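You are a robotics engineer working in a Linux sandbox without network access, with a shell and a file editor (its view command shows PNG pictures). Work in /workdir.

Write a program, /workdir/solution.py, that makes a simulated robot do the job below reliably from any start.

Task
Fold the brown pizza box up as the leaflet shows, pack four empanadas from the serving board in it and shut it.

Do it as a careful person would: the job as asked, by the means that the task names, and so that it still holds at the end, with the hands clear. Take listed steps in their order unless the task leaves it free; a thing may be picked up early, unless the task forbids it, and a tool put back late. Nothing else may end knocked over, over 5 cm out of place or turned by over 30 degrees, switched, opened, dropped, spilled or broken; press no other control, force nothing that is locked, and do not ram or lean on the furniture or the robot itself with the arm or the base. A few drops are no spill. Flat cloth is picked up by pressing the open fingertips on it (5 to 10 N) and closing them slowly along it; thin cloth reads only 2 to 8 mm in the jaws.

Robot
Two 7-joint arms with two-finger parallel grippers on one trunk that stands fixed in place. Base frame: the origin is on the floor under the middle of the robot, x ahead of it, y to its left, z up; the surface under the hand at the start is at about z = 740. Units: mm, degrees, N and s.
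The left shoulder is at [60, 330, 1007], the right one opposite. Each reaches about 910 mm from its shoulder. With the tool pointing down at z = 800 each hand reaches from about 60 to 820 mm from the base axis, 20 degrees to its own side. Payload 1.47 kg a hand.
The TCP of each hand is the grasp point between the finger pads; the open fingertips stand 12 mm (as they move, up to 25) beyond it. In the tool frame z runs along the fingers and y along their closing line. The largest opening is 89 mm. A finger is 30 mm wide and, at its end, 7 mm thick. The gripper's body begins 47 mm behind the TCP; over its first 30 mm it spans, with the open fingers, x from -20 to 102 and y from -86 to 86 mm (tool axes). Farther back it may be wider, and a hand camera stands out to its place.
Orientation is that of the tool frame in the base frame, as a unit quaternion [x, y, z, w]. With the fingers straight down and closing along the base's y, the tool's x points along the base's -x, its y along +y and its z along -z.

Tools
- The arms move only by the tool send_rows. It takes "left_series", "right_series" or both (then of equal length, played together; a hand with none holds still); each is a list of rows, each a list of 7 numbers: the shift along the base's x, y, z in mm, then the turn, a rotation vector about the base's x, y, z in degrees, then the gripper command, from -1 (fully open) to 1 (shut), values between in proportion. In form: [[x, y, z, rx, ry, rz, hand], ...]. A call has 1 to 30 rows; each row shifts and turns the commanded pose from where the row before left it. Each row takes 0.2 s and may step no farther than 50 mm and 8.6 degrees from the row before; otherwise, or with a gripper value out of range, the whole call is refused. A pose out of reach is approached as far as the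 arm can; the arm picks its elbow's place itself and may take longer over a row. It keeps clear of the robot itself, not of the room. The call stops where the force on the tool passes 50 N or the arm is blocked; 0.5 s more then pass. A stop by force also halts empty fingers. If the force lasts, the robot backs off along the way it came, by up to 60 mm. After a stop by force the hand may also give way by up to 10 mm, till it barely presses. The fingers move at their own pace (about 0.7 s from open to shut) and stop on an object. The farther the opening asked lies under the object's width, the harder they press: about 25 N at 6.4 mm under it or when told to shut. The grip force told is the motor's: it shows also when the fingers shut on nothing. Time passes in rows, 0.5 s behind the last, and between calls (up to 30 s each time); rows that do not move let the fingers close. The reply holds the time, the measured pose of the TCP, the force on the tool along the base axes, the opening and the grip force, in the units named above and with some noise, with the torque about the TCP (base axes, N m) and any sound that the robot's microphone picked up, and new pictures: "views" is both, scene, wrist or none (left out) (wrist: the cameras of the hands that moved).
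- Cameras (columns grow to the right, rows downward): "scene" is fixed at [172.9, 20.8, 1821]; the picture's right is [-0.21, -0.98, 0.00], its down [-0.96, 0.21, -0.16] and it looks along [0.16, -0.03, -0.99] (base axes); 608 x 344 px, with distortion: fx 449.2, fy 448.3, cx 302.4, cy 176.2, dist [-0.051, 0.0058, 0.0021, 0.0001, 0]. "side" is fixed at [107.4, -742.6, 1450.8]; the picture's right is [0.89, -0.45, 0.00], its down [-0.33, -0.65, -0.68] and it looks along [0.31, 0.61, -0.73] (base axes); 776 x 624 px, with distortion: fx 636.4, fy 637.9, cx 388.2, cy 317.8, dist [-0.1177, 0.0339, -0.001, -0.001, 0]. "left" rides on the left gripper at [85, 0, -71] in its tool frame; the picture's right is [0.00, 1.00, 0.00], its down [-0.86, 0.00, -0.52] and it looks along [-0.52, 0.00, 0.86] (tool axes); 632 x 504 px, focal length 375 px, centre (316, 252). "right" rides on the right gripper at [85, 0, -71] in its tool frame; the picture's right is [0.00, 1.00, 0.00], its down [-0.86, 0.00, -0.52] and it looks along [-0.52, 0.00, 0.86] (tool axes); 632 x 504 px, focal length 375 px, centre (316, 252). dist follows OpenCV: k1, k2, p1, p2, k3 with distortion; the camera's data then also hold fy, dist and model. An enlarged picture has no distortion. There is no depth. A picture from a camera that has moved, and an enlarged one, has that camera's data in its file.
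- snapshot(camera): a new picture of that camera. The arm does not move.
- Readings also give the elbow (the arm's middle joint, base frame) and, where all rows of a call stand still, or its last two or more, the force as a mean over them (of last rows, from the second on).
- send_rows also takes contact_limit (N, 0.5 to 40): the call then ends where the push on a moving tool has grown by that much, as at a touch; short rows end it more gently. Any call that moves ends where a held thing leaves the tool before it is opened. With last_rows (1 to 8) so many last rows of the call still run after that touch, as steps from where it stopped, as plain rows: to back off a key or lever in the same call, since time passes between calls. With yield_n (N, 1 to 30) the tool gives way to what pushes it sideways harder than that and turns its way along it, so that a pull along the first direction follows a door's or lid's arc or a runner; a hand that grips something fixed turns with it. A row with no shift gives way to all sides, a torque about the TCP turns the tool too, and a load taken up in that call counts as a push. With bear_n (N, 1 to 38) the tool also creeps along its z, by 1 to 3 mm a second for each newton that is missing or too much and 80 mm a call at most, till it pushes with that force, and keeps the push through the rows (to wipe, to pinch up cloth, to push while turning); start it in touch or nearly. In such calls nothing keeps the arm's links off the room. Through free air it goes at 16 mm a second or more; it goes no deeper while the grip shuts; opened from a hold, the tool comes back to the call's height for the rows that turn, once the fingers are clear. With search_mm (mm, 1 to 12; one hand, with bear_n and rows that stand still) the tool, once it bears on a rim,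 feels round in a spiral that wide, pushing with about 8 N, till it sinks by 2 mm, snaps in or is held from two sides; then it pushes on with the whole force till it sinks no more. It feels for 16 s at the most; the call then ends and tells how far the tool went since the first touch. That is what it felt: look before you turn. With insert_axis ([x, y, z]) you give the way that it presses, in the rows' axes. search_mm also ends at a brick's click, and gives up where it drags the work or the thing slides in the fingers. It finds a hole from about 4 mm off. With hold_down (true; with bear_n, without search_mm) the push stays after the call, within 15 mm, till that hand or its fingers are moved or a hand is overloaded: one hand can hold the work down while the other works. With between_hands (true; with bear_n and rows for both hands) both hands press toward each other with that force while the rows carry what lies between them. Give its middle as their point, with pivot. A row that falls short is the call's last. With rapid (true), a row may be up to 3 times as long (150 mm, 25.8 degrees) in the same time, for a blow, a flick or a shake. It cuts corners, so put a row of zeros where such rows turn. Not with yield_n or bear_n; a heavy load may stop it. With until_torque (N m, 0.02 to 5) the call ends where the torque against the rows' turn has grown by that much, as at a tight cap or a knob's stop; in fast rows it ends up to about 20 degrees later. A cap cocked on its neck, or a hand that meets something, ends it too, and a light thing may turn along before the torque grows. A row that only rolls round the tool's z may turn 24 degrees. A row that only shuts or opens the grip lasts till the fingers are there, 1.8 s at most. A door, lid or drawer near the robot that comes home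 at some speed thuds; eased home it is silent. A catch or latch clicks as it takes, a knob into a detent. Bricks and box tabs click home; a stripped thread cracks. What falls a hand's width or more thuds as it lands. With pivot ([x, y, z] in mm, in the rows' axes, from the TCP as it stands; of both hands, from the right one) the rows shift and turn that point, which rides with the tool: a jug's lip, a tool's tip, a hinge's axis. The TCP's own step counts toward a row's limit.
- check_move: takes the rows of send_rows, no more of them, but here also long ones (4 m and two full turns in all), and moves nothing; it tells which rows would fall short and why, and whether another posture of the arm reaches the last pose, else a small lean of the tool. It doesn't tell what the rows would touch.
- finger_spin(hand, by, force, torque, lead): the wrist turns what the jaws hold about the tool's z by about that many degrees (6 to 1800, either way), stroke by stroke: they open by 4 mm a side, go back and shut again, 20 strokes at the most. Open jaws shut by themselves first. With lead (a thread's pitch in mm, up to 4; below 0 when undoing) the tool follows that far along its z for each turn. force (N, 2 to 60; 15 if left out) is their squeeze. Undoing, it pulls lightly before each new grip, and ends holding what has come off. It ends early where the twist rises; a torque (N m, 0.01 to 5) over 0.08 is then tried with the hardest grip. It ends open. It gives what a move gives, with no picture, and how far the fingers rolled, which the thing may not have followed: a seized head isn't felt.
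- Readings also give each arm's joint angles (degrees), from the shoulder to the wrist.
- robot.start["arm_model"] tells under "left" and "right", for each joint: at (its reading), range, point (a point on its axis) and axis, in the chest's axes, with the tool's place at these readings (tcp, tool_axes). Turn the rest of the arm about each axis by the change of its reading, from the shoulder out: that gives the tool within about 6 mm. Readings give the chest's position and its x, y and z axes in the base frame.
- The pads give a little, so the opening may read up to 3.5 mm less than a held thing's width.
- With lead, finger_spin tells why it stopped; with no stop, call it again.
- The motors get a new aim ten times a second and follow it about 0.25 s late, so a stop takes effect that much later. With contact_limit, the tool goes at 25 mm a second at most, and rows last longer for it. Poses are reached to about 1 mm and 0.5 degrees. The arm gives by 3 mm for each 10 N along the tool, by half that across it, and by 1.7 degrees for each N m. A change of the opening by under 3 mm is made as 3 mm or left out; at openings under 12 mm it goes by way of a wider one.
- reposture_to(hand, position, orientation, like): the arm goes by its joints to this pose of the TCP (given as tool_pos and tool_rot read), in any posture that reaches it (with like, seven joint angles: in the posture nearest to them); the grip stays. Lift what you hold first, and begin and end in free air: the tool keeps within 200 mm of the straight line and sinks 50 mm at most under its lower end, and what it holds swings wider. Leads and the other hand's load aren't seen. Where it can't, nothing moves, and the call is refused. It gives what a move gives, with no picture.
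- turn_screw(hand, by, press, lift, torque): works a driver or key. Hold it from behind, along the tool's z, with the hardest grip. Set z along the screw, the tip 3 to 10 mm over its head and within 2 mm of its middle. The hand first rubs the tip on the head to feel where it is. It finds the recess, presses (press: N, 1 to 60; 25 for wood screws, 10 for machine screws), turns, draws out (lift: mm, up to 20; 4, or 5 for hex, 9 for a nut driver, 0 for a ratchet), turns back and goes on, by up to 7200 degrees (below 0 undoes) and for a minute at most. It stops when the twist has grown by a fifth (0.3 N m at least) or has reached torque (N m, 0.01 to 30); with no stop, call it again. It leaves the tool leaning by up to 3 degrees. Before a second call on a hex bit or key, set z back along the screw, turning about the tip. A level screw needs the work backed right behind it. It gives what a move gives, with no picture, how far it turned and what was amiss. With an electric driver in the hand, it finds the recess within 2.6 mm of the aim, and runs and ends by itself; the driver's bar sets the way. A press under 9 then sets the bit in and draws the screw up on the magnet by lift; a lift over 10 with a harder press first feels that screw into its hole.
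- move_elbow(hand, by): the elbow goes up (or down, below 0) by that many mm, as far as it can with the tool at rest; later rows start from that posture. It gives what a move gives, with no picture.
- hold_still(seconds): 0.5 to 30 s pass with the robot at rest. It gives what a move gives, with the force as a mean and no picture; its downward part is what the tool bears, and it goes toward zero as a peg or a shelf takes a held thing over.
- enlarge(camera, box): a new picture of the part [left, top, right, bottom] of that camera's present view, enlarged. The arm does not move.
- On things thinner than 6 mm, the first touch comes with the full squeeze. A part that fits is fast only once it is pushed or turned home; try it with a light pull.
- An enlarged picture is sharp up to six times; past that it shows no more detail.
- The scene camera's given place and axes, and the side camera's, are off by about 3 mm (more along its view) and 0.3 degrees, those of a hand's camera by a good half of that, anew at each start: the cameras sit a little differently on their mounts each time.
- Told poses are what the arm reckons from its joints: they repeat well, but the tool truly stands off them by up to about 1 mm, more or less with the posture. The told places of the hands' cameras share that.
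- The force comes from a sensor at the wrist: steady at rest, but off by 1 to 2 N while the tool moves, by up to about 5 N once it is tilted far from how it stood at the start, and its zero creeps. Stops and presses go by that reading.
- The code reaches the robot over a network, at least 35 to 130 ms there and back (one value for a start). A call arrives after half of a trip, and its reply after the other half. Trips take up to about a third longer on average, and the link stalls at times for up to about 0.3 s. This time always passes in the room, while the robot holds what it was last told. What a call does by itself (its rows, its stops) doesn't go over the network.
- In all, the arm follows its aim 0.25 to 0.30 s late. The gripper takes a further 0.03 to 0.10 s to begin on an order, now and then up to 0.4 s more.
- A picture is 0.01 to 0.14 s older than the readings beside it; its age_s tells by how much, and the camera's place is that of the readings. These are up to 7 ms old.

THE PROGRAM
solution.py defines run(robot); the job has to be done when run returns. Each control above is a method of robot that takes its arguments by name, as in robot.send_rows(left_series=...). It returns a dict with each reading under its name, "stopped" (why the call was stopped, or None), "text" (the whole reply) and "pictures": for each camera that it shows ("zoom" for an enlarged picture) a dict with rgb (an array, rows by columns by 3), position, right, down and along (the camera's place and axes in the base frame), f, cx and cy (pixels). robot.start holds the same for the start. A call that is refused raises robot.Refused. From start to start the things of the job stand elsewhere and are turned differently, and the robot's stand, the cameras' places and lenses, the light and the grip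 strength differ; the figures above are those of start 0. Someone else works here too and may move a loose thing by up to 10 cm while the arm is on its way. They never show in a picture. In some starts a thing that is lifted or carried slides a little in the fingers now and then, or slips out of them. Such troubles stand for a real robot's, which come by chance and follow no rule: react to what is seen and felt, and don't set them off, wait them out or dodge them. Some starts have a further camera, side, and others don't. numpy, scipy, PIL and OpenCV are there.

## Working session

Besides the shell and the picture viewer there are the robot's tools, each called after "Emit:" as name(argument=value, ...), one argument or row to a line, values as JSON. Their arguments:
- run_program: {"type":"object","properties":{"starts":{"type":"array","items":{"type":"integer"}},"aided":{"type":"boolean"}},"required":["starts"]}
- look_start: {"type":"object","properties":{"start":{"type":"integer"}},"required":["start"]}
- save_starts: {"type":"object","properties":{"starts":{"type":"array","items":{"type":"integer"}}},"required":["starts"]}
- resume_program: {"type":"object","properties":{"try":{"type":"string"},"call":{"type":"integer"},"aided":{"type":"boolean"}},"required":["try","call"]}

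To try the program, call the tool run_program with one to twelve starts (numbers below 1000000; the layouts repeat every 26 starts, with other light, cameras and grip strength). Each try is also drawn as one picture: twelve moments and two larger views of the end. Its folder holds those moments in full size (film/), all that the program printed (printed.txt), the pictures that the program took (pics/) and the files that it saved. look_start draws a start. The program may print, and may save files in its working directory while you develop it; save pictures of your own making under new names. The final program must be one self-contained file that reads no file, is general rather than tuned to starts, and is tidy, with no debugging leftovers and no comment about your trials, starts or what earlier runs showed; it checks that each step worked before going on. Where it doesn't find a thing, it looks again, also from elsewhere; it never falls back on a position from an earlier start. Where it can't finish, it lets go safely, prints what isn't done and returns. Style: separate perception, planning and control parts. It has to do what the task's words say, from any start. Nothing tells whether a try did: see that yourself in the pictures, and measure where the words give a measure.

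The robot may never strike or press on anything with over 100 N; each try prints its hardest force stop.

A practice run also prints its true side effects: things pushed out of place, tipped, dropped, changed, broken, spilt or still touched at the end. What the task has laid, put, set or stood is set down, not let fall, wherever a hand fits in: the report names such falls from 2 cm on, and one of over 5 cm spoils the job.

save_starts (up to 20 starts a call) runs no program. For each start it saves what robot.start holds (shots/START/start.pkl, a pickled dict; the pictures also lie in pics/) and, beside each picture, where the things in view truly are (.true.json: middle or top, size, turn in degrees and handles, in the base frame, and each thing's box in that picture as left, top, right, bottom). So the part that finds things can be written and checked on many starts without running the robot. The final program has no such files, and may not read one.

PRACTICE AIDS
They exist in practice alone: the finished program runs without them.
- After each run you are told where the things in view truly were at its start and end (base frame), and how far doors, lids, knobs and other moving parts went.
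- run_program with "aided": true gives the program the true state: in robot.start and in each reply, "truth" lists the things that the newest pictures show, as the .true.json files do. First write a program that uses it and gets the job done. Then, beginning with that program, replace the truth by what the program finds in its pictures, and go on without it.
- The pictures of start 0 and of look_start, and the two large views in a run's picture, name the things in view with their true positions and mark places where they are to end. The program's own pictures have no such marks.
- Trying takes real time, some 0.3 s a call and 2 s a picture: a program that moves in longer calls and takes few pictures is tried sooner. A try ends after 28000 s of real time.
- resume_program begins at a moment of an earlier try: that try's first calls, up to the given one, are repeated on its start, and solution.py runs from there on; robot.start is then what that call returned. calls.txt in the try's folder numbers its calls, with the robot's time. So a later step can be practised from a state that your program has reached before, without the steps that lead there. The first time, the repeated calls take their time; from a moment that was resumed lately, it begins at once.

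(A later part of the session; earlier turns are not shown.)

```bash
cd /workdir && sed -n 320,620p src/p4_job.py; cat dev.py build.py fl.sh
```

```text
    def crease_wall_top(self):
        """Stand the front panels up, then press the front wall down again while the inner wall stays upright."""
        if self.box["front wall"] < 20:
            self.lift_edge("left", front_pusher, -V, "front wall", 100, push=15, top=52)
            self.expect({"front wall": 33})
            self.move(left=[front_pusher(35, 80), front_pusher(15, 82)], step=9)
            self.move(left=[front_pusher(50, 78), front_pusher(95, 70), front_pusher(105, 130)], step=9)
        self.travel("left", front_jaws(60, 150, 110))
        self.look("left", ["front wall"])
        start = self.box["front wall"]
        if start < 20:
            raise Failed("the front wall fell back")

        def behind(out, w):
            return front_jaws(out - 50, w, out)

        self.move(left=[behind(112 * cos(start) + 3, 125), behind(112 * cos(start) + 3, 100 * sin(start) - 9),
                        *(behind(100 * cos(a) + 1.5, 100 * sin(a) - 11) for a in np.arange(start + 2, 84, 5)),
                        behind(11, 88)])
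        self.move(left=[behind(11, 40), top_folder(84, 0, 19).slow(5)], step=12)
        self.expect({"front wall": 24, "wall top": 48})
        self.move(left=[top_folder(84 - 78 * s, 20 * s ** 2, 19 - 3 * s, min(4, 12 * s))
                        for s in np.linspace(0.05, 1, 24)])
        self.move(left=[top_folder(6 + 24 * s, 20 - 20 * s, 16 + 29 * s) for s in np.linspace(0.12, 1, 8)]
                  + [top_folder(30, 0, 45).moved(100 * W)], step=25)

    def roll_inner_wall(self):
        """Push the front wall upright and the inner wall over the ears, then fold it down with a fingertip."""
        wall, top = self.box["front wall"], self.rolled()
        start = top_roller(wall, top).moved(-12 * V)
        self.move(left=[start.moved(60 * W), start])
        self.expect({"front wall": 45, "wall top": 50, "inner wall": 40})
        self.move(left=[top_roller(wall + (89 - wall) * s, top + (92 - top) * s ** 2) for s in np.linspace(0, 1, 26)])
        self.move(left=[front_jaws(-36, 52, 28).slow(8)])
        self.move(left=[front_jaws(-36, 40, 28), front_jaws(-35, 35, 22)], step=3)
        self.move(left=[front_jaws(-33, 31, 5).slow(4)])

    def catch_inner_wall(self):
        """With both its creases soft already: push the front wall up with one finger, the other above the inner wall."""
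        wall = self.box["front wall"]
        self.move(left=[top_catcher(wall, 45).moved([0, -12, 90]), top_catcher(wall, 45).moved(-12 * V)], step=20)
        self.move(left=[top_catcher(wall + (88 - wall) * s, 45 - 20 * s) for s in np.linspace(0, 1, 12)])
        self.move(left=[top_catcher(88, 25, 42).slow(3), front_jaws(-33, 31, 4).slow(10)])

    def lock_front(self, u):
        """Pinch the inner wall upright at its foot, then press the wall's top down, u mm from the pinch."""
        pinch = front_jaws(-18, 6, 2).opened(0)
        self.move(left=[front_jaws(-27, 22, 4).slow(3), front_jaws(-27, 6, 4).slow(6), pinch.slow(6)])
        for _ in range(4):
            pinch = pinch.moved(-4 * V)
            self.move(left=[pinch.slow(3)])
            if self.rig.opening("left") < 13:
                break
        else:
            raise Failed("the inner wall won't go down")
        self.expect(self.LOCKED_FRONT)
        above = front_jaws(-4, 60).moved(u * U)
        self.move(left=[pinch.opened(20).slow(5), front_jaws(-14, 60, 7), above.slow(4)], step=15)
        self.move(left=[above.moved(-7 * W), above.moved(-17 * W).slow(8)], step=10)
        self.move(left=[above.moved(10 * W)], step=10)

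    def pinched(self, what):
        if not 1.2 < self.rig.opening("right") < 6:
            raise Failed(f"the jaws have missed the {what}")

    def raise_back_wall(self):
        """Lift the lid's end off the table, take it by the flap and swing the back wall up."""
        self.hold("left", LID_HOLDER)
        length = FLAP_V + FLAP_LENGTH - LID_V
        if self.box["back wall"] + self.box["lid"] < 8:
            self.lift_edge("right", lid_pusher, V, "lid", length, push=10, top=36)
            self.expect({"lid": 14})
            self.move(right=[lid_pusher(length + 7, length * sin(30)), lid_pusher(length + 7, 170)], step=12)
        self.travel("right", lid_pusher(length + 7, 200))
        self.look("right", ["lid"])
        wall, lid = self.box["back wall"], self.box["lid"]
        if wall + lid < 6.5:
            raise Failed("the lid fell back")
        jaws = partial(flap_jaws, opening=30, elevation=max(35, wall + lid))
        self.move(right=[jaws(wall, lid + 25, 0, -50), jaws(wall, lid + 5, 0, -40), jaws(wall, lid, 0, -15)])
        self.move(right=[jaws(wall, lid, 0, 24)], step=10)
        self.move(right=[jaws(wall + 2, max(lid, 20), 0, 24), flap_jaws(wall + 2, max(lid, 20), 8, 24).slow(5)], step=10)
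        self.pinched("flap")
        self.expect({"back wall": 32, "lid": 17})
        self.move(right=[flap_jaws(4 + 16 * s, 22 + 24 * s, 8 - 8 * s, 24) for s in np.linspace(0, 1, 9)]
                  + [flap_jaws(20 + 72 * s, 46 - 36 * s, -14 * s, 24 - 2 * s) for s in np.linspace(0.08, 1, 14)])
        self.move(right=[flap_jaws(92 - 42 * s, 10 + 15 * s, 14 * s - 14, 22 + 2 * s) for s in np.linspace(0.1, 1, 10)])
        self.move(right=[flap_jaws(46, 25, 0, 24, 40).slow(6), flap_jaws(44, 24, 0, -70, 40)], step=15)

    def fold_wing(self, side):
        """Turn a wing in with the jaws, then squeeze it flat on the lid, so that it stays square."""
        name = wing_name(side)
        self.hold("left", LID_HOLDER)

        def posed(maker):
            return partial(maker, self.box["back wall"], self.box["lid"], side)

        self.travel("right", posed(wing_jaws)(60, 255, 40))
        self.move(right=[posed(wing_jaws)(self.box[name], 200, 40)])
        self.look("right")
        if self.box[name] < 58:
            jaws, start = posed(wing_jaws), max(0.0, self.box[name])
            self.move(right=[jaws(start, 170, 40), jaws(start, 121, 40)], step=20)
            self.move(right=[jaws(start, 121).slow(4)])
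            self.pinched(name)
            self.expect({name: 66})
            self.move(right=[jaws(a, 121) for a in np.linspace(start + 7, 132, 18)])
            self.move(right=[jaws(a, 121) for a in np.linspace(125, 70, 8)])
            self.move(right=[jaws(70, 121, 25).slow(4), jaws(70, 200, 25)], step=25)
        self.move(right=[posed(wing_squeezer)(35, 200), posed(wing_squeezer)(48, 175)])
        self.look("right")
        squeezer = posed(wing_squeezer)
        self.expect({name: 90})
        self.move(right=[squeezer(48)], step=20)
        self.move(right=[squeezer(11), squeezer(5, rear=0, front=32)], step=5)
        self.move(right=[squeezer(-10, rear=0, front=29)], step=5)
        self.move(right=[squeezer(-10, rear=3, front=3).slow(4)])
        self.move(right=[squeezer(-10, rear=-5).slow(6), squeezer(5, rear=-6).slow(3), squeezer(22).slow(6),
                         squeezer(48), squeezer(40, 190), squeezer(-50, 260)])

    def fold_flap(self):
        """Take the flap by its end and turn it in past square."""
        self.hold("left", LID_HOLDER)
        self.travel("right", flap_jaws(*self.lid_angles(), -90, 40))
        self.look("right")
        wall, lid, flap = self.lid_angles()
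        self.move(right=[flap_jaws(wall, lid, flap, -30, 40), flap_jaws(wall, lid, flap, 24, 40)], step=15)
        self.move(right=[flap_jaws(wall, lid, flap, 24).slow(5)])
        self.pinched("flap")
        self.expect({"flap": 50, "back wall": 26})
        self.move(right=[flap_jaws(20, 2, a, 24) for a in np.linspace(flap + 12, 104, 13)])
        self.move(right=[flap_jaws(20 + (wall - 20) * s, 2 + (lid - 2) * s, 104 - 47 * s, 24)
                         for s in np.linspace(0.15, 1, 7)])
        self.move(right=[flap_jaws(wall, lid, 57, 24, 40).slow(5), flap_jaws(wall, lid, 57, -70, 40)], step=20)

    def lid_angles(self):
        return self.box["back wall"], self.box["lid"], self.box["flap"]

    # Packing

    BOARD_Z, FLOOR_Z = TABLE_Z + 12, TABLE_Z + CARD
    GRIP_FORCE, GRIP_STIFFNESS = 3.8, 1.35

    def in_box(self, point):
        u, v, _ = self.box.to_local(point)
        return abs(u) < SIDE_U and abs(v) < WALL_V

    def sort_empanadas(self):
        """The empanadas in the latest survey: those in their slots, by slot, and the others."""
        seen = []
        for view in self.views:
            seen += [e for e in find_empanadas(view, self.BOARD_Z) if not self.in_box(e.foot)]
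            seen += [e for e in find_empanadas(view, self.FLOOR_Z) if self.in_box(e.foot)]
        packed, loose, taken = {}, [], []
        for empanada in sorted(seen, key=lambda e: -e.score):
            if len(taken) == 4 or any(np.linalg.norm(empanada.foot - foot) < 32 for foot in taken):
                continue
            taken.append(empanada.foot)
            offsets = np.abs(self.box.to_local(empanada.foot)[:2] - SLOTS)
            slot = SLOTS[np.argmin(offsets.sum(1))]
            askew = abs(wrap(2 * (empanada.yaw - self.box["yaw"]))) / 2
            if offsets.max(1).min() < 14 and askew < 18:
                packed[slot] = empanada
            else:
                loose.append(empanada)
        return packed, loose

    def pack(self):
        for _ in range(7):
            packed, loose = self.sort_empanadas()
            if len(packed) == 4:
                return
            if not loose:
                self.search_table()
                packed, loose = self.sort_empanadas()
            if not loose:
                raise Failed("an empanada is missing")
            slot = next(slot for slot in SLOTS if slot not in packed)
            self.carry(min(loose, key=lambda e: np.linalg.norm(e.foot - self.box.origin)), slot)
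            self.survey()

    def search_table(self):
        """Add pictures from other places to the latest survey."""
        self.views.append(self.eyes.look("scene"))
        for x, y in ((560, 330), (380, 400), (470, 20)):
            self.rig.travel("left", Pose(np.array([x, y, 1130.0]), tool_down(0, -15), OPEN))
            self.views.append(self.eyes.look("left"))

    def measure_empanada(self, empanada):
        """Look at an empanada from right above it; returns it and the azimuth at which to take it."""
        for _ in range(3):
            azimuth = grasp_azimuth(self.rig.arms["left"], self.room, empanada)
            self.rig.travel("left", tips_at(empanada.foot + 135 * W, tool_down(azimuth), OPEN))
            view = self.eyes.look("left")
            x, y, _ = empanada.foot
            ring = view.project(empanada.foot + np.array([[34 * heading(empanada.yaw + a) for a in (70, 110, 250, 290)]]))
            z = self.FLOOR_Z if self.in_box(empanada.foot) else \
                TABLE_Z if view.sample(view.table, ring).mean() > 0.6 else self.BOARD_Z
            found = find_empanadas(view, z, 1.0, (x - 110, x + 110), (y - 110, y + 110))
            if not found:
                break
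            before, empanada = empanada, min(found, key=lambda e: np.linalg.norm(e.foot - empanada.foot))
            if np.linalg.norm((empanada.foot - before.foot)[:2]) < 15:
                return empanada, azimuth + wrap(2 * (empanada.yaw - azimuth)) / 2
        raise Failed("the empanada isn't where it was")

    def grip_gently(self, pose):
        """Close on an empanada till the grip is firm but leaves no dent; returns the pose that holds it."""
        asked = 46.0
        for _ in range(6):
            self.rig.move(left=[pose.opened(asked), pose.opened(asked).slow(3)])
            force = self.rig.grip_force("left")
            if force > self.GRIP_FORCE - 1:
                return pose.opened(asked)
            less = min(3.0, (self.GRIP_FORCE - force) / self.GRIP_STIFFNESS)
            if less < 3:
                self.rig.move(left=[pose.opened(asked + 3.5), pose.opened(asked + 3.5)])
            asked -= less
        raise Failed("the jaws have missed the empanada")

    def carry(self, empanada, slot):
        empanada, azimuth = self.measure_empanada(empanada)
        rig = self.rig

        def at(foot, height, angle, opening):
            return tips_at(foot + height * W, tool_down(angle), 46).opened(opening)

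        rig.move(left=[at(empanada.foot, 45, azimuth, 62)])
        if rig.move(left=[at(empanada.foot, 4, azimuth, 62)], step=5, contact_limit=2.5):
            raise Failed("the fingers met something beside the empanada")
        grip = self.grip_gently(at(empanada.foot, 4, azimuth, 62)).opening
        high = 72 + TABLE_Z - empanada.foot[2]
        rig.move(left=[at(empanada.foot, 14, azimuth, grip).slow(2), at(empanada.foot, high, azimuth, grip)],
                 step=20, carrying=True)

        def target():
            foot = self.box.to_base((*slot, CARD))
            middle = outward(rig.arms["left"], foot)
            return foot, middle + wrap(self.box["yaw"] + 180 - middle)

        foot, angle = target()
        midway = at((foot + empanada.foot) / 2, high, (azimuth + angle) / 2, grip)
        rig.move(left=[midway, at(foot, 70, angle, grip)], step=30, carrying=True)
        try:
            self.look("left")
        except Failed:
            rig.move(left=[midway, at(empanada.foot, high, azimuth, grip), at(empanada.foot, 4, azimuth, grip)],
                     step=20, carrying=True)
            raise
        foot, angle = target()
        rig.move(left=[at(foot, 70, angle, grip), at(foot, 10, angle, grip), at(foot, 4, angle, grip).slow(3)],
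                 step=15, carrying=True)
        rig.move(left=[at(foot, 4, angle, 54).slow(4), at(foot, 130, angle, 54)], step=25)

    # Shutting

    def shut(self):
        """Push the lid over with one hand while the other steers the flap in behind the front wall."""
        self.travel("left", flap_guide(-190, 170))
        wall, lid, _ = self.lid_angles()
        self.travel("right", lid_closer(wall, lid, 0).moved([0, 60, 130]))
        self.look("right")
        wall, lid, _ = self.lid_angles()
        first = lid_closer(wall, lid, 0)
        self.move(right=[first.moved([0, 20, 40]), first.moved(15 * V)])
        self.move(right=[first], step=8)
        self.move(right=[lid_closer(wall + (92 - wall) * s, lid + (30 - lid) * s, 128 - 60 * max(0, s - 0.55))
                         for s in np.linspace(0.05, 1, 20)])
        self.move(right=[lid_closer(92, 30 + 20 * s, 101 - 20 * s, s) for s in np.linspace(0.2, 1, 5)])
        self.move(right=[lid_closer(92, 50 + 15 * s, 81 - 11 * s, 1 + s) for s in np.linspace(0.2, 1, 5)])
        if self.force("right")[2] > 9:
            raise Failed("the wings have caught on the sides")
        tips = [flap_crease(91, 65) - FLAP_LENGTH * slope(a) for a in np.linspace(26, 80, 10)]
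        self.move(left=[flap_guide(tips[0][1] - 15, tips[0][2] - 12)])
        self.move(left=[flap_guide(v + 1, w - 12) for _, v, w in tips])
        self.move(left=[flap_guide(-64, 58).slow(5)], right=[lid_closer(91, 76, 70, 3, 8).slow(5)])
        self.move(left=[flap_guide(-70, 58).slow(5)], right=[lid_closer(91, 83, 70, 4, 2).slow(5)])
        press = presser(-25, -55, 270, 12, 0, w=50)
        self.move(left=[flap_guide(-90, 62), flap_guide(-90, 110), press.moved(37 * W)], step=15)
        self.expect({"back wall": 88, "lid": 92, "flap": 88})
        self.move(left=[press.moved(10 * W).slow(5), press.slow(6)])
        caught = self.force("left")[2] > 8
        self.move(left=[press.moved(37 * W), flap_guide(-150, 180)],
                  right=[tips_at((25, 30, 100), tool_down(90)), tips_at((25, 150, 190), tool_down(90))], step=20)
        if caught:
            raise Failed("the flap has caught on the front wall")


def run(robot):
    Job(robot).run()


# ================= DEV WRAPPER =================
import sys, time, pickle, zlib, base64, traceback, builtins
STATE = None; STOP_AFTER = None; HOOK = None
np.set_printoptions(suppress=True, linewidth=250)
def log(*a):
    with open('log.txt', 'a') as f: f.write(' '.join(map(str, a)) + '\n')
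def print(*a):
    log('PRINT', *a); builtins.print(*a)
TN = {'near side': 'right side', 'far side': 'left side', 'near front ear': 'right front ear', 'far front ear': 'left front ear',
      'near back ear': 'right back ear', 'far back ear': 'left back ear', 'near wing': 'right lid wing', 'far wing': 'left lid wing', 'flap': 'lid flap'}
SH = {'near side': 'ns', 'far side': 'fs', 'near front ear': 'nfe', 'far front ear': 'ffe', 'near back ear': 'nbe', 'far back ear': 'fbe', 'near wing': 'nw', 'far wing': 'fw',
      'flap': 'flap', 'front wall': 'front', 'wall top': 'top', 'inner wall': 'inner', 'back wall': 'bw', 'lid': 'lid'}
def r1(v, n=0): return '[' + ' '.join('%.*f' % (n, x) for x in v) + ']'
class Proxy:
    def __init__(s, robot, n=0):
        s.r = robot; s.n = n; s.start = robot.start; s.Refused = robot.Refused; s.truth = {}; s.last = []; s.job = None; s.note(robot.start); s.t0 = time.time()
    def note(s, rep):
        s.fresh = {}
        for t in rep.get('truth') or []:
            if t['name'] == 'empanada': s.fresh.setdefault('emp', []).append(t)
            else: s.fresh[t['name'].replace('brown pizza box', '').strip() or 'box'] = t
        s.truth.update(s.fresh)
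    def angles(s):
        return ' '.join('%s=%.0f' % (SH[k], s.fresh[TN.get(k, k)]['now']) for k in SH if k not in s.job.locked and TN.get(k, k) in s.fresh and abs(s.fresh[TN.get(k, k)].get('now') or 0) > 1.5)
    def __getattr__(s, name):
        def call(**k):
            where = '<'.join('%s' % f.name for f in reversed(traceback.extract_stack()[:-1]) if f.name not in ('move', 'call', 'run', 'carry_out', '<module>', '<listcomp>') and 'solution' in f.filename)
            where = '<'.join(dict.fromkeys(where.split('<')))[:26]
            try: rep = getattr(s.r, name)(**k)
            except s.Refused as e:
                log('REFUSED', name, where, e); raise
            s.n += 1; s.note(rep)
            if name in ('snapshot', 'enlarge'): return rep
            hands = [h for h in HANDS if h + '_series' in k or k.get('hand') == h]
            out = '%d t%.0f %s %s' % (s.n, rep['clock'], name[:4] + ('*%d' % len(k[hands[0] + '_series']) if name == 'send_rows' else ''), where)
            box = s.job.box
            for h in HANDS:
                if h in hands or h in s.job.rig.holding and abs(rep[h + '_ft_force'][2] - 30) > 5:
                    p = np.array(rep[h + '_tool_pos']) - s.job.rig.offsets[h]; R = Rotation.from_quat(rep[h + '_tool_rot']).as_matrix(); F = np.array(rep[h + '_ft_force'])
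                    tip = p + R[:, 2] * tip_length(rep[h + '_opening'])
                    if box: tip, F = box.to_local(tip), F @ box.axes
                    out += ' |%s %s F%s o%.1f' % (h[0], r1(tip), r1(F), rep[h + '_opening']) + (' g%.1f' % rep[h + '_gripper_force'] if 1 < rep[h + '_gripper_force'] < 15 else '')
                    q = np.array(rep[h + '_joint angles']); a = s.job.rig.arms[h]; m = np.minimum(q - a.low, a.high - q)
                    if m.min() < 4: out += ' q%d!' % (m.argmin() + 1)
            heard = re.findall('heard:.*', rep['text'])
            extra = rep['stopped'] or ('OUT OF REACH ' + rep['text'][:200] if 'out of reach' in rep['text'] else '')
            now = s.angles().split(); new = [a for a in now if a not in s.last]; s.last = now
            log(out, *new, *heard, ('STOP ' + extra[:150]) if extra else '')
            return rep
        return call
HOLDERS = {'FRONT_HOLDER': FRONT_HOLDER, 'BACK_EAR_HOLDER': BACK_EAR_HOLDER, 'LID_HOLDER': LID_HOLDER}
class DevJob(Job):
    states = {}; fits = []
    def report(s, tag):
        P = s.rig.robot; b = s.box
        if b is None: return
        n = P.n
        if P.truth and (b['back wall'] + b['lid'] > 5 or 3 < b['front wall'] < 85): P.snapshot(camera='side' if 'side' in P.start.get('pictures', {}) or STATE else 'scene')
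        out = '  %d %s box(%.1f %.1f %.1f) ' % (n, tag, b['x'], b['y'], b['yaw']) + ' '.join('%s=%.0f' % (SH[k], b[k]) for k in SH if abs(b[k]) > 1.5 and k not in s.locked)
        t = P.fresh.get('box')
        if t and abs(P.truth.get('lid', {}).get('now') or 0) < 45:
            out += ' TRUE(%.1f %.1f %.1f)' % (*t['centre'][:2], t['yaw'] % 360)
        log(out, '|| ' + P.angles() if P.fresh else '')
        s.fits.append((n, tag, dict(b.values), dict(s.eyes.mounts), dict(s.rig.offsets))); pickle.dump(s.fits, open('fits.pkl', 'wb'))
    def survey(s, *a, **k):
        try: return Job.survey(s, *a, **k)
        finally: s.report('survey'); s.save()
    def look(s, *a, **k):
        try: return Job.look(s, *a, **k)
        finally: s.report('look')
    def calibrate(s):
        Job.calibrate(s); s.report('calib'); log('  mounts', {k: r1(v, 2) for k, v in s.eyes.mounts.items()}, r1(s.rig.offsets['left'], 2)); s.save()
    def slide(s, movers, goal):
        log('  SLIDE to', goal['x'], goal['y'], goal['yaw']); Job.slide(s, movers, goal)
    def save(s):
        if s.box is None or s.room is None: return
        st = dict(offsets=s.rig.offsets, box=s.box.values, mounts=s.eyes.mounts, lights=s.eyes.lights, locked=s.locked, room=s.room.__dict__, step=getattr(s, 'now', None), n=s.rig.robot.n,
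                  told={h: tuple(p) for h, p in s.rig.told.items()}, holding={h: tuple(p) for h, p in s.rig.holding.items()}, holder=next((k for k, v in HOLDERS.items() if v is s.holder), None))
        s.states[st['n']] = base64.b64encode(zlib.compress(pickle.dumps(st))).decode(); pickle.dump(s.states, open('states.pkl', 'wb'))
    def load(s, st):
        s.rig.offsets.update(st['offsets']); s.box = Box(st['box']); s.eyes.mounts = st['mounts']; s.eyes.lights = st.get('lights') or {k: (v, 80.) for k, v in st['tints'].items()}; s.locked = st['locked']; s.room = Room.__new__(Room); s.room.__dict__ = st['room']
        s.rig.told = {h: Pose(*p) for h, p in st['told'].items()}; s.rig.holding = {h: Pose(*p) for h, p in st['holding'].items()}; s.holder = HOLDERS.get(st['holder'])
        s.rig.robot.n = st['n']; s.skip = st['step']
    def steps(s):
        steps = Job.steps(s); names = [t.name for t in steps]
        if STOP_AFTER: steps = steps[:1 + [STOP_AFTER in n for n in names].index(True)]
        if getattr(s, 'skip', None):
            steps = steps[names.index(s.skip):]
            if not s.rig.holding: s.survey()
            if steps[0].done(): steps = steps[1:]
        return steps
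    def carry_out(s, step):
        s.now = step.name; log('STEP', step.name, 'call', s.rig.robot.n, 'wall %.0f' % (time.time() - s.rig.robot.t0))
        return Job.carry_out(s, step)
def run(robot):
    P = Proxy(robot); job = P.job = DevJob(P)
    if STATE: job.load(pickle.loads(zlib.decompress(base64.b64decode(STATE))))
    try: HOOK(job) if HOOK else job.run()
    except Exception:
        print(traceback.format_exc()[-900:])
"""build.py final | dev [stop=NAME] [resume=RUN:CALL] [hook=file]"""
import sys,glob,pickle
src=''.join(open(f).read() for f in sorted(glob.glob('src/p*.py')))
if sys.argv[1]!='final':
    o=dict(a.split('=',1) for a in sys.argv[2:]); src+=open('dev.py').read()
    if 'stop' in o: src+='\nSTOP_AFTER=%r\n'%o['stop']
    if 'resume' in o:
        r,c=o['resume'].split(':'); d=glob.glob('runs/%s*'%r)[0]; S=pickle.load(open(d+'/states.pkl','rb'))
        if int(c) not in S: print('have',sorted(S)); sys.exit(1)
        src+='\nSTATE=%r\n'%S[int(c)]; print(d)
    if 'hook' in o: src+=open(o['hook']).read()
open('solution.py','w').write(src); compile(src,'solution.py','exec')
#!/bin/bash
# fl.sh RUN STEPWORD NLINES : compact log from a step on
awk -v w="STEP.*$2" '$0 ~ w {p=1} p' runs/$1/log.txt | grep -v -E "lift_edge|travel|approach|hold<|let_go|release" | sed -E -e 's/ t[0-9]+ send/ /' -e 's/[nf]be=[0-9]+ ?//g' -e 's/<[a-z_]*//g' -e 's/STOP stopped in row ([0-9]+).*held thing.*/LEFT\1/' -e 's/ TRUE/ T/' -e 's/ o0.0//' | cut -c1-${W:-150} | head -${3:-30}
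```

```bash
cd /workdir && ./fl.sh 041_start15 locking 70; ls runs | tail -12; cat lay.py | head -20
```

```text
STEP folding and locking the front wall call 146 wall 0
  149 look box(378.3 -176.0 192.1) ns=84 fs=83 nfe=87 ffe=88 T(378.0 -175.0 192.0) || ns=83 fs=82 nfe=86 
  158 look box(378.6 -176.4 192.2) ns=84 fs=83 nfe=87 ffe=88 T(379.0 -176.0 192.0) || ns=83 fs=82 nfe=85 
  165 look box(378.5 -176.6 192.1) ns=84 fs=83 nfe=87 ffe=88 front=6 T(379.0 -176.0 192.0) || ns=83 fs=82 nfe=85 front=7
171 *6 crease_wall_top |l [1 -112 83] F[1 -2 1] nfe=86 ffe=86 front=73 top=10 inner=8 
172 *17 crease_wall_top |l [1 -201 131] F[0 0 -0] fs=82 front=34 top=3 
  175 look box(378.5 -176.8 192.3) ns=84 fs=83 nfe=87 ffe=88 front=35 T(380.0 -175.0 192.0) || ns=83 fs=82 nfe=86 front=34 top=3
177 *14 crease_wall_top |l [15 -67 89] F[0 -2 2] o50.8 nfe=88 ffe=87 front=79 top=7 inner=5 
178 *9 crease_wall_top |l [15 -94 39] F[1 -1 0] o19.2 nfe=86 ffe=85 front=70 top=6 inner=3 
179 *24 crease_wall_top |l [15 -124 11] F[1 1 9] o17.6 g2.3 ffe=84 front=9 top=87 inner=11 
180 *12 crease_wall_top |l [15 -136 122] F[0 -0 -0] o45.2 fs=81 front=23 top=42 
  183 look box(379.9 -174.7 192.3) ns=85 fs=83 nfe=87 ffe=88 front=21 top=46 T(380.0 -175.0 192.0) || ns=83 fs=81 nfe=86 front=23 top=42
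185 *4 roll_inner_wall |l [15 -167 53] F[0 0 0] 
186 *26 roll_inner_wall |l [14 -45 55] F[0 -5 8] ns=85 nfe=99 ffe=102 front=91 top=66 inner=21 
187 *8 roll_inner_wall |l [14 -74 55] F[-0 1 3] o64.8 g1.5 ns=87 nfe=88 ffe=88 front=78 top=84 inner=14 
188 *7 roll_inner_wall |l [14 -69 43] F[1 2 9] o58.4 g3.0 ns=90 nfe=89 ffe=89 front=79 top=88 inner=22 
189 *4 roll_inner_wall |l [14 -66 35] F[0 -0 5] o38.4 g1.8 front=86 top=91 inner=30 
190 *5 fold_front |l [14 -72 23] F[1 -3 11] o20.8 g5.9 nfe=90 ffe=90 front=89 top=98 inner=58 
191 *15 lock_front |l [14 -72 7] F[-0 2 2] o21.2 ns=89 top=84 inner=81 
192 *3 lock_front |l [14 -76 7] F[-1 0 4] o12.0 front=90 top=70 inner=107 
193 *13 lock_front |l [14 -77 60] F[0 -0 -0] top=80 inner=100 
194 *9 lock_front |l [14 -76 51] F[2 -4 13] top=82 inner=97 heard: click, click 
195 *3 lock_front |l [15 -77 70] F[0 -0 -0] front=89 
196 *2 fold_front |l [15 -78 150] F[0 -0 -1] 
  199 survey box(379.6 -174.6 192.2) T(380.0 -174.0 192.0) || 
STEP raising the back wall call 199 wall 356
  205 survey box(378.9 -174.6 192.1) T(379.0 -174.0 192.0) || 
  207 look box(379.1 -174.6 192.5) T(379.0 -174.0 192.0) || 
  214 look box(378.8 -173.6 192.2) T(380.0 -175.0 192.0) || 
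220 *12 raise_back_wall |r [-1 345 170] F[-0 0 -0] 
  222 look box(379.4 -173.9 192.2) lid=8 T(380.0 -175.0 192.0) || 
224 *17 raise_back_wall |r [-0 337 29] F[-0 -0 1] o30.8 
225 *4 raise_back_wall |r [-0 298 24] F[-1 0 1] o30.8 lid=7 
226 *10 raise_back_wall |r [-1 286 69] F[-0 -2 1] o3.2 flap=8 bw=3 lid=19 
227 *23 raise_back_wall |r [-0 51 217] F[-5 3 -8] o3.2 flap=-13 bw=84 lid=18 
228 *10 raise_back_wall |r [-0 158 203] F[-0 0 0] o3.2 bw=52 lid=22 
229 *13 raise_back_wall |r [-0 216 279] F[-1 0 0] o40.0 bw=31 
  232 survey box(379.2 -174.8 192.1) bw=29 lid=18 T(380.0 -176.0 192.0) || bw=31
STEP folding the lid's far wing call 233 wall 524
236 *8 fold_wing |r [-147 260 172] F[0 0 1] o40.4 
  237 look box(379.4 -174.3 192.1) bw=28 lid=20 T(380.0 -176.0 192.0) || bw=31
239 *5 fold_wing |r [-146 206 114] F[-1 -0 1] o40.4 
240 *4 fold_wing |r [-147 206 113] F[-0 -0 0] o2.8 
241 *18 fold_wing |r [-98 190 129] F[-4 0 0] o3.2 fw=131 flap=-14 lid=16 
242 *8 fold_wing |r [-127 187 133] F[2 2 2] o2.8 fw=70 bw=31 
243 *8 fold_wing |r [-127 239 191] F[-0 -0 1] o24.8 
244 *16 fold_wing |r [-165 237 157] F[-0 0 1] o34.0 fw=66 
  245 look box(376.9 -174.8 192.5) fw=66 bw=29 lid=18 T(380.0 -176.0 192.0) || fw=66 bw=31
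247 *4 fold_wing |r [-165 195 112] F[-1 0 1] o34.0 
248 *10 fold_wing |r [-122 190 117] F[-4 -0 0] o30.8 fw=113 bw=33 
249 *4 fold_wing |r [-108 191 116] F[-4 0 0] o28.8 g1.3 fw=133 bw=32 
250 *4 fold_wing |r [-107 200 108] F[-2 0 1] o6.8 g10.5 fw=172 lid=15 
251 *21 fold_wing |r [-68 296 221] F[-0 0 1] o34.0 bw=30 
  254 survey box(379.6 -176.2 191.8) fw=89 bw=28 lid=17 T(380.0 -177.0 192.0) || bw=30
STEP folding the lid's near wing call 255 wall 653
258 *8 fold_wing |r [146 265 166] F[-0 0 0] o40.0 
  259 look box(378.1 -174.0 192.0) fw=89 bw=32 lid=12 T(380.0 -177.0 192.0) || bw=30
261 *5 fold_wing |r [146 208 111] F[-0 0 0] o40.0 
262 *4 fold_wing |r [146 209 111] F[-1 0 0] o3.2 
263 *18 fold_wing |r [96 193 127] F[-0 0 0] o3.2 nw=131 flap=-12 lid=12 
264 *8 fold_wing |r [126 189 132] F[-0 0 0] o2.8 nw=70 bw=32 
265 *8 fold_wing |r [127 247 187] F[-0 0 0] o24.8 
266 *16 fold_wing |r [165 242 156] F[-0 0 0] o34.0 nw=66 
  267 look box(380.8 -175.4 191.9) nw=66 fw=88 bw=32 lid=12 T(380.0 -177.0 192.0) || nw=66 bw=32
269 *4 fold_wing |r [164 197 112] F[-0 0 0] o34.0 
270 *10 fold_wing |r [122 191 117] F[3 -0 -0] o30.8 nw=113 bw=33 
271 *4 fold_wing |r [107 192 116] F[4 1 1] o28.4 nw=133 bw=32 
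272 *4 fold_wing |r [106 200 108] F[-0 1 1] o6.4 g6.5 nw=172 
273 *21 fold_wing |r [65 301 215] F[-0 -0 -0] o34.4 bw=30 
  276 survey box(380.1 -176.1 192.2) nw=88 fw=89 bw=27 lid=16 T(381.0 -177.0 192.0) || bw=30
038_start15
038_start24
038_start4
038_start7
039_start0
039_start15
039_start2
039_start24
039_start25
039_start7
040_start15
041_start15
import json,glob,pickle,numpy as np,cv2
from rect import loadcam,project
def truth(i):
    T={}
    for f in glob.glob(f'shots/{i}/pics/*.true.json'):
        for t in json.load(open(f))['things']:
            if t['name']=='empanada':
                T.setdefault('emp',{})[tuple(t['centre'])]=t
            else: T[t['name'].replace('brown pizza box','').strip() or 'box']=t
    return T
if __name__=='__main__':
  for i in range(26):
    T=truth(i); b=T['box']; s=T.get('serving board'); l=T.get('leaflet')
    c=np.array(b['centre'][:2])
    print(i,c,round(b['yaw']%360),'dL',round(np.linalg.norm(c-[60,330])),'dR',round(np.linalg.norm(c-[60,-330])),'board',s and (s['centre'][:2],round(s['yaw']%360)),'leaf',l and (l['centre'][:2],round(l['yaw']%360),l['size']),[k for k in T if not any(w in k for w in('ear','wall','side','lid','box','emp','board','leaflet'))])
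```

```bash
cd /workdir && python3 build.py dev && python3 lay.py | cut -c1-150
```

```text
0 [ 403. -128.] 168 dL 572 dR 398 board ([383.0, 266.0], 138) leaf ([724.0, -73.0], 281, [420.0, 193.0, 265.0]) []
1 [ 392. -201.] 190 dL 626 dR 356 board ([417.0, 183.0], 355) leaf ([746.0, -238.0], 267, [420.0, 193.0, 265.0]) []
2 [370. -91.] 178 dL 523 dR 391 board ([421.0, 222.0], 103) leaf None []
3 [ 382. -225.] 170 dL 642 dR 339 board ([381.0, 167.0], 101) leaf ([720.0, -158.0], 276, [420.0, 193.0, 265.0]) []
4 [ 492. -173.] 174 dL 663 dR 460 board ([453.0, 120.0], 284) leaf ([795.0, -342.0], 268, [420.0, 193.0, 265.0]) []
5 [ 474. -145.] 167 dL 630 dR 453 board ([617.0, 276.0], 216) leaf None []
6 [ 432. -252.] 181 dL 691 dR 380 board ([443.0, 139.0], 65) leaf None []
7 [ 390. -146.] 163 dL 579 dR 378 board ([484.0, 263.0], 54) leaf ([725.0, -141.0], 262, [420.0, 193.0, 265.0]) []
8 [ 415. -231.] 180 dL 664 dR 369 board ([541.0, 162.0], 38) leaf ([785.0, -255.0], 268, [420.0, 193.0, 265.0]) []
9 [ 427. -160.] 191 dL 612 dR 404 board ([525.0, 144.0], 63) leaf None []
10 [ 422. -211.] 179 dL 651 dR 381 board ([443.0, 83.0], 265) leaf None []
11 [ 453. -207.] 167 dL 665 dR 412 board None leaf None []
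12 [ 547. -271.] 192 dL 774 dR 491 board ([525.0, 186.0], 233) leaf None []
13 [ 439. -190.] 148 dL 643 dR 404 board ([418.0, 234.0], 217) leaf None []
14 [ 530. -222.] 180 dL 725 dR 482 board ([600.0, 125.0], 226) leaf None []
15 [ 424. -174.] 185 dL 622 dR 396 board ([431.0, 223.0], 221) leaf None []
16 [ 461. -213.] 172 dL 675 dR 418 board ([480.0, 176.0], 108) leaf None []
17 [451. -56.] 163 dL 549 dR 477 board None leaf None []
18 [ 461. -176.] 213 dL 646 dR 430 board None leaf None ['red rack hub']
19 [ 427. -194.] 184 dL 640 dR 391 board ([601.0, 99.0], 263) leaf None []
20 [ 462. -224.] 174 dL 684 dR 416 board ([525.0, 169.0], 118) leaf None []
21 [ 416. -139.] 173 dL 589 dR 404 board ([473.0, 204.0], 270) leaf None []
22 [ 414. -167.] 178 dL 610 dR 390 board ([460.0, 100.0], 92) leaf None []
23 [ 432. -208.] 176 dL 654 dR 391 board ([481.0, 178.0], 335) leaf None []
24 [ 564. -193.] 156 dL 726 dR 522 board ([615.0, 186.0], 292) leaf None []
25 [ 389. -224.] 193 dL 644 dR 346 board ([453.0, 139.0], 189) leaf ([693.0, -219.0], 278, [420.0, 193.0, 265.0]) []
```

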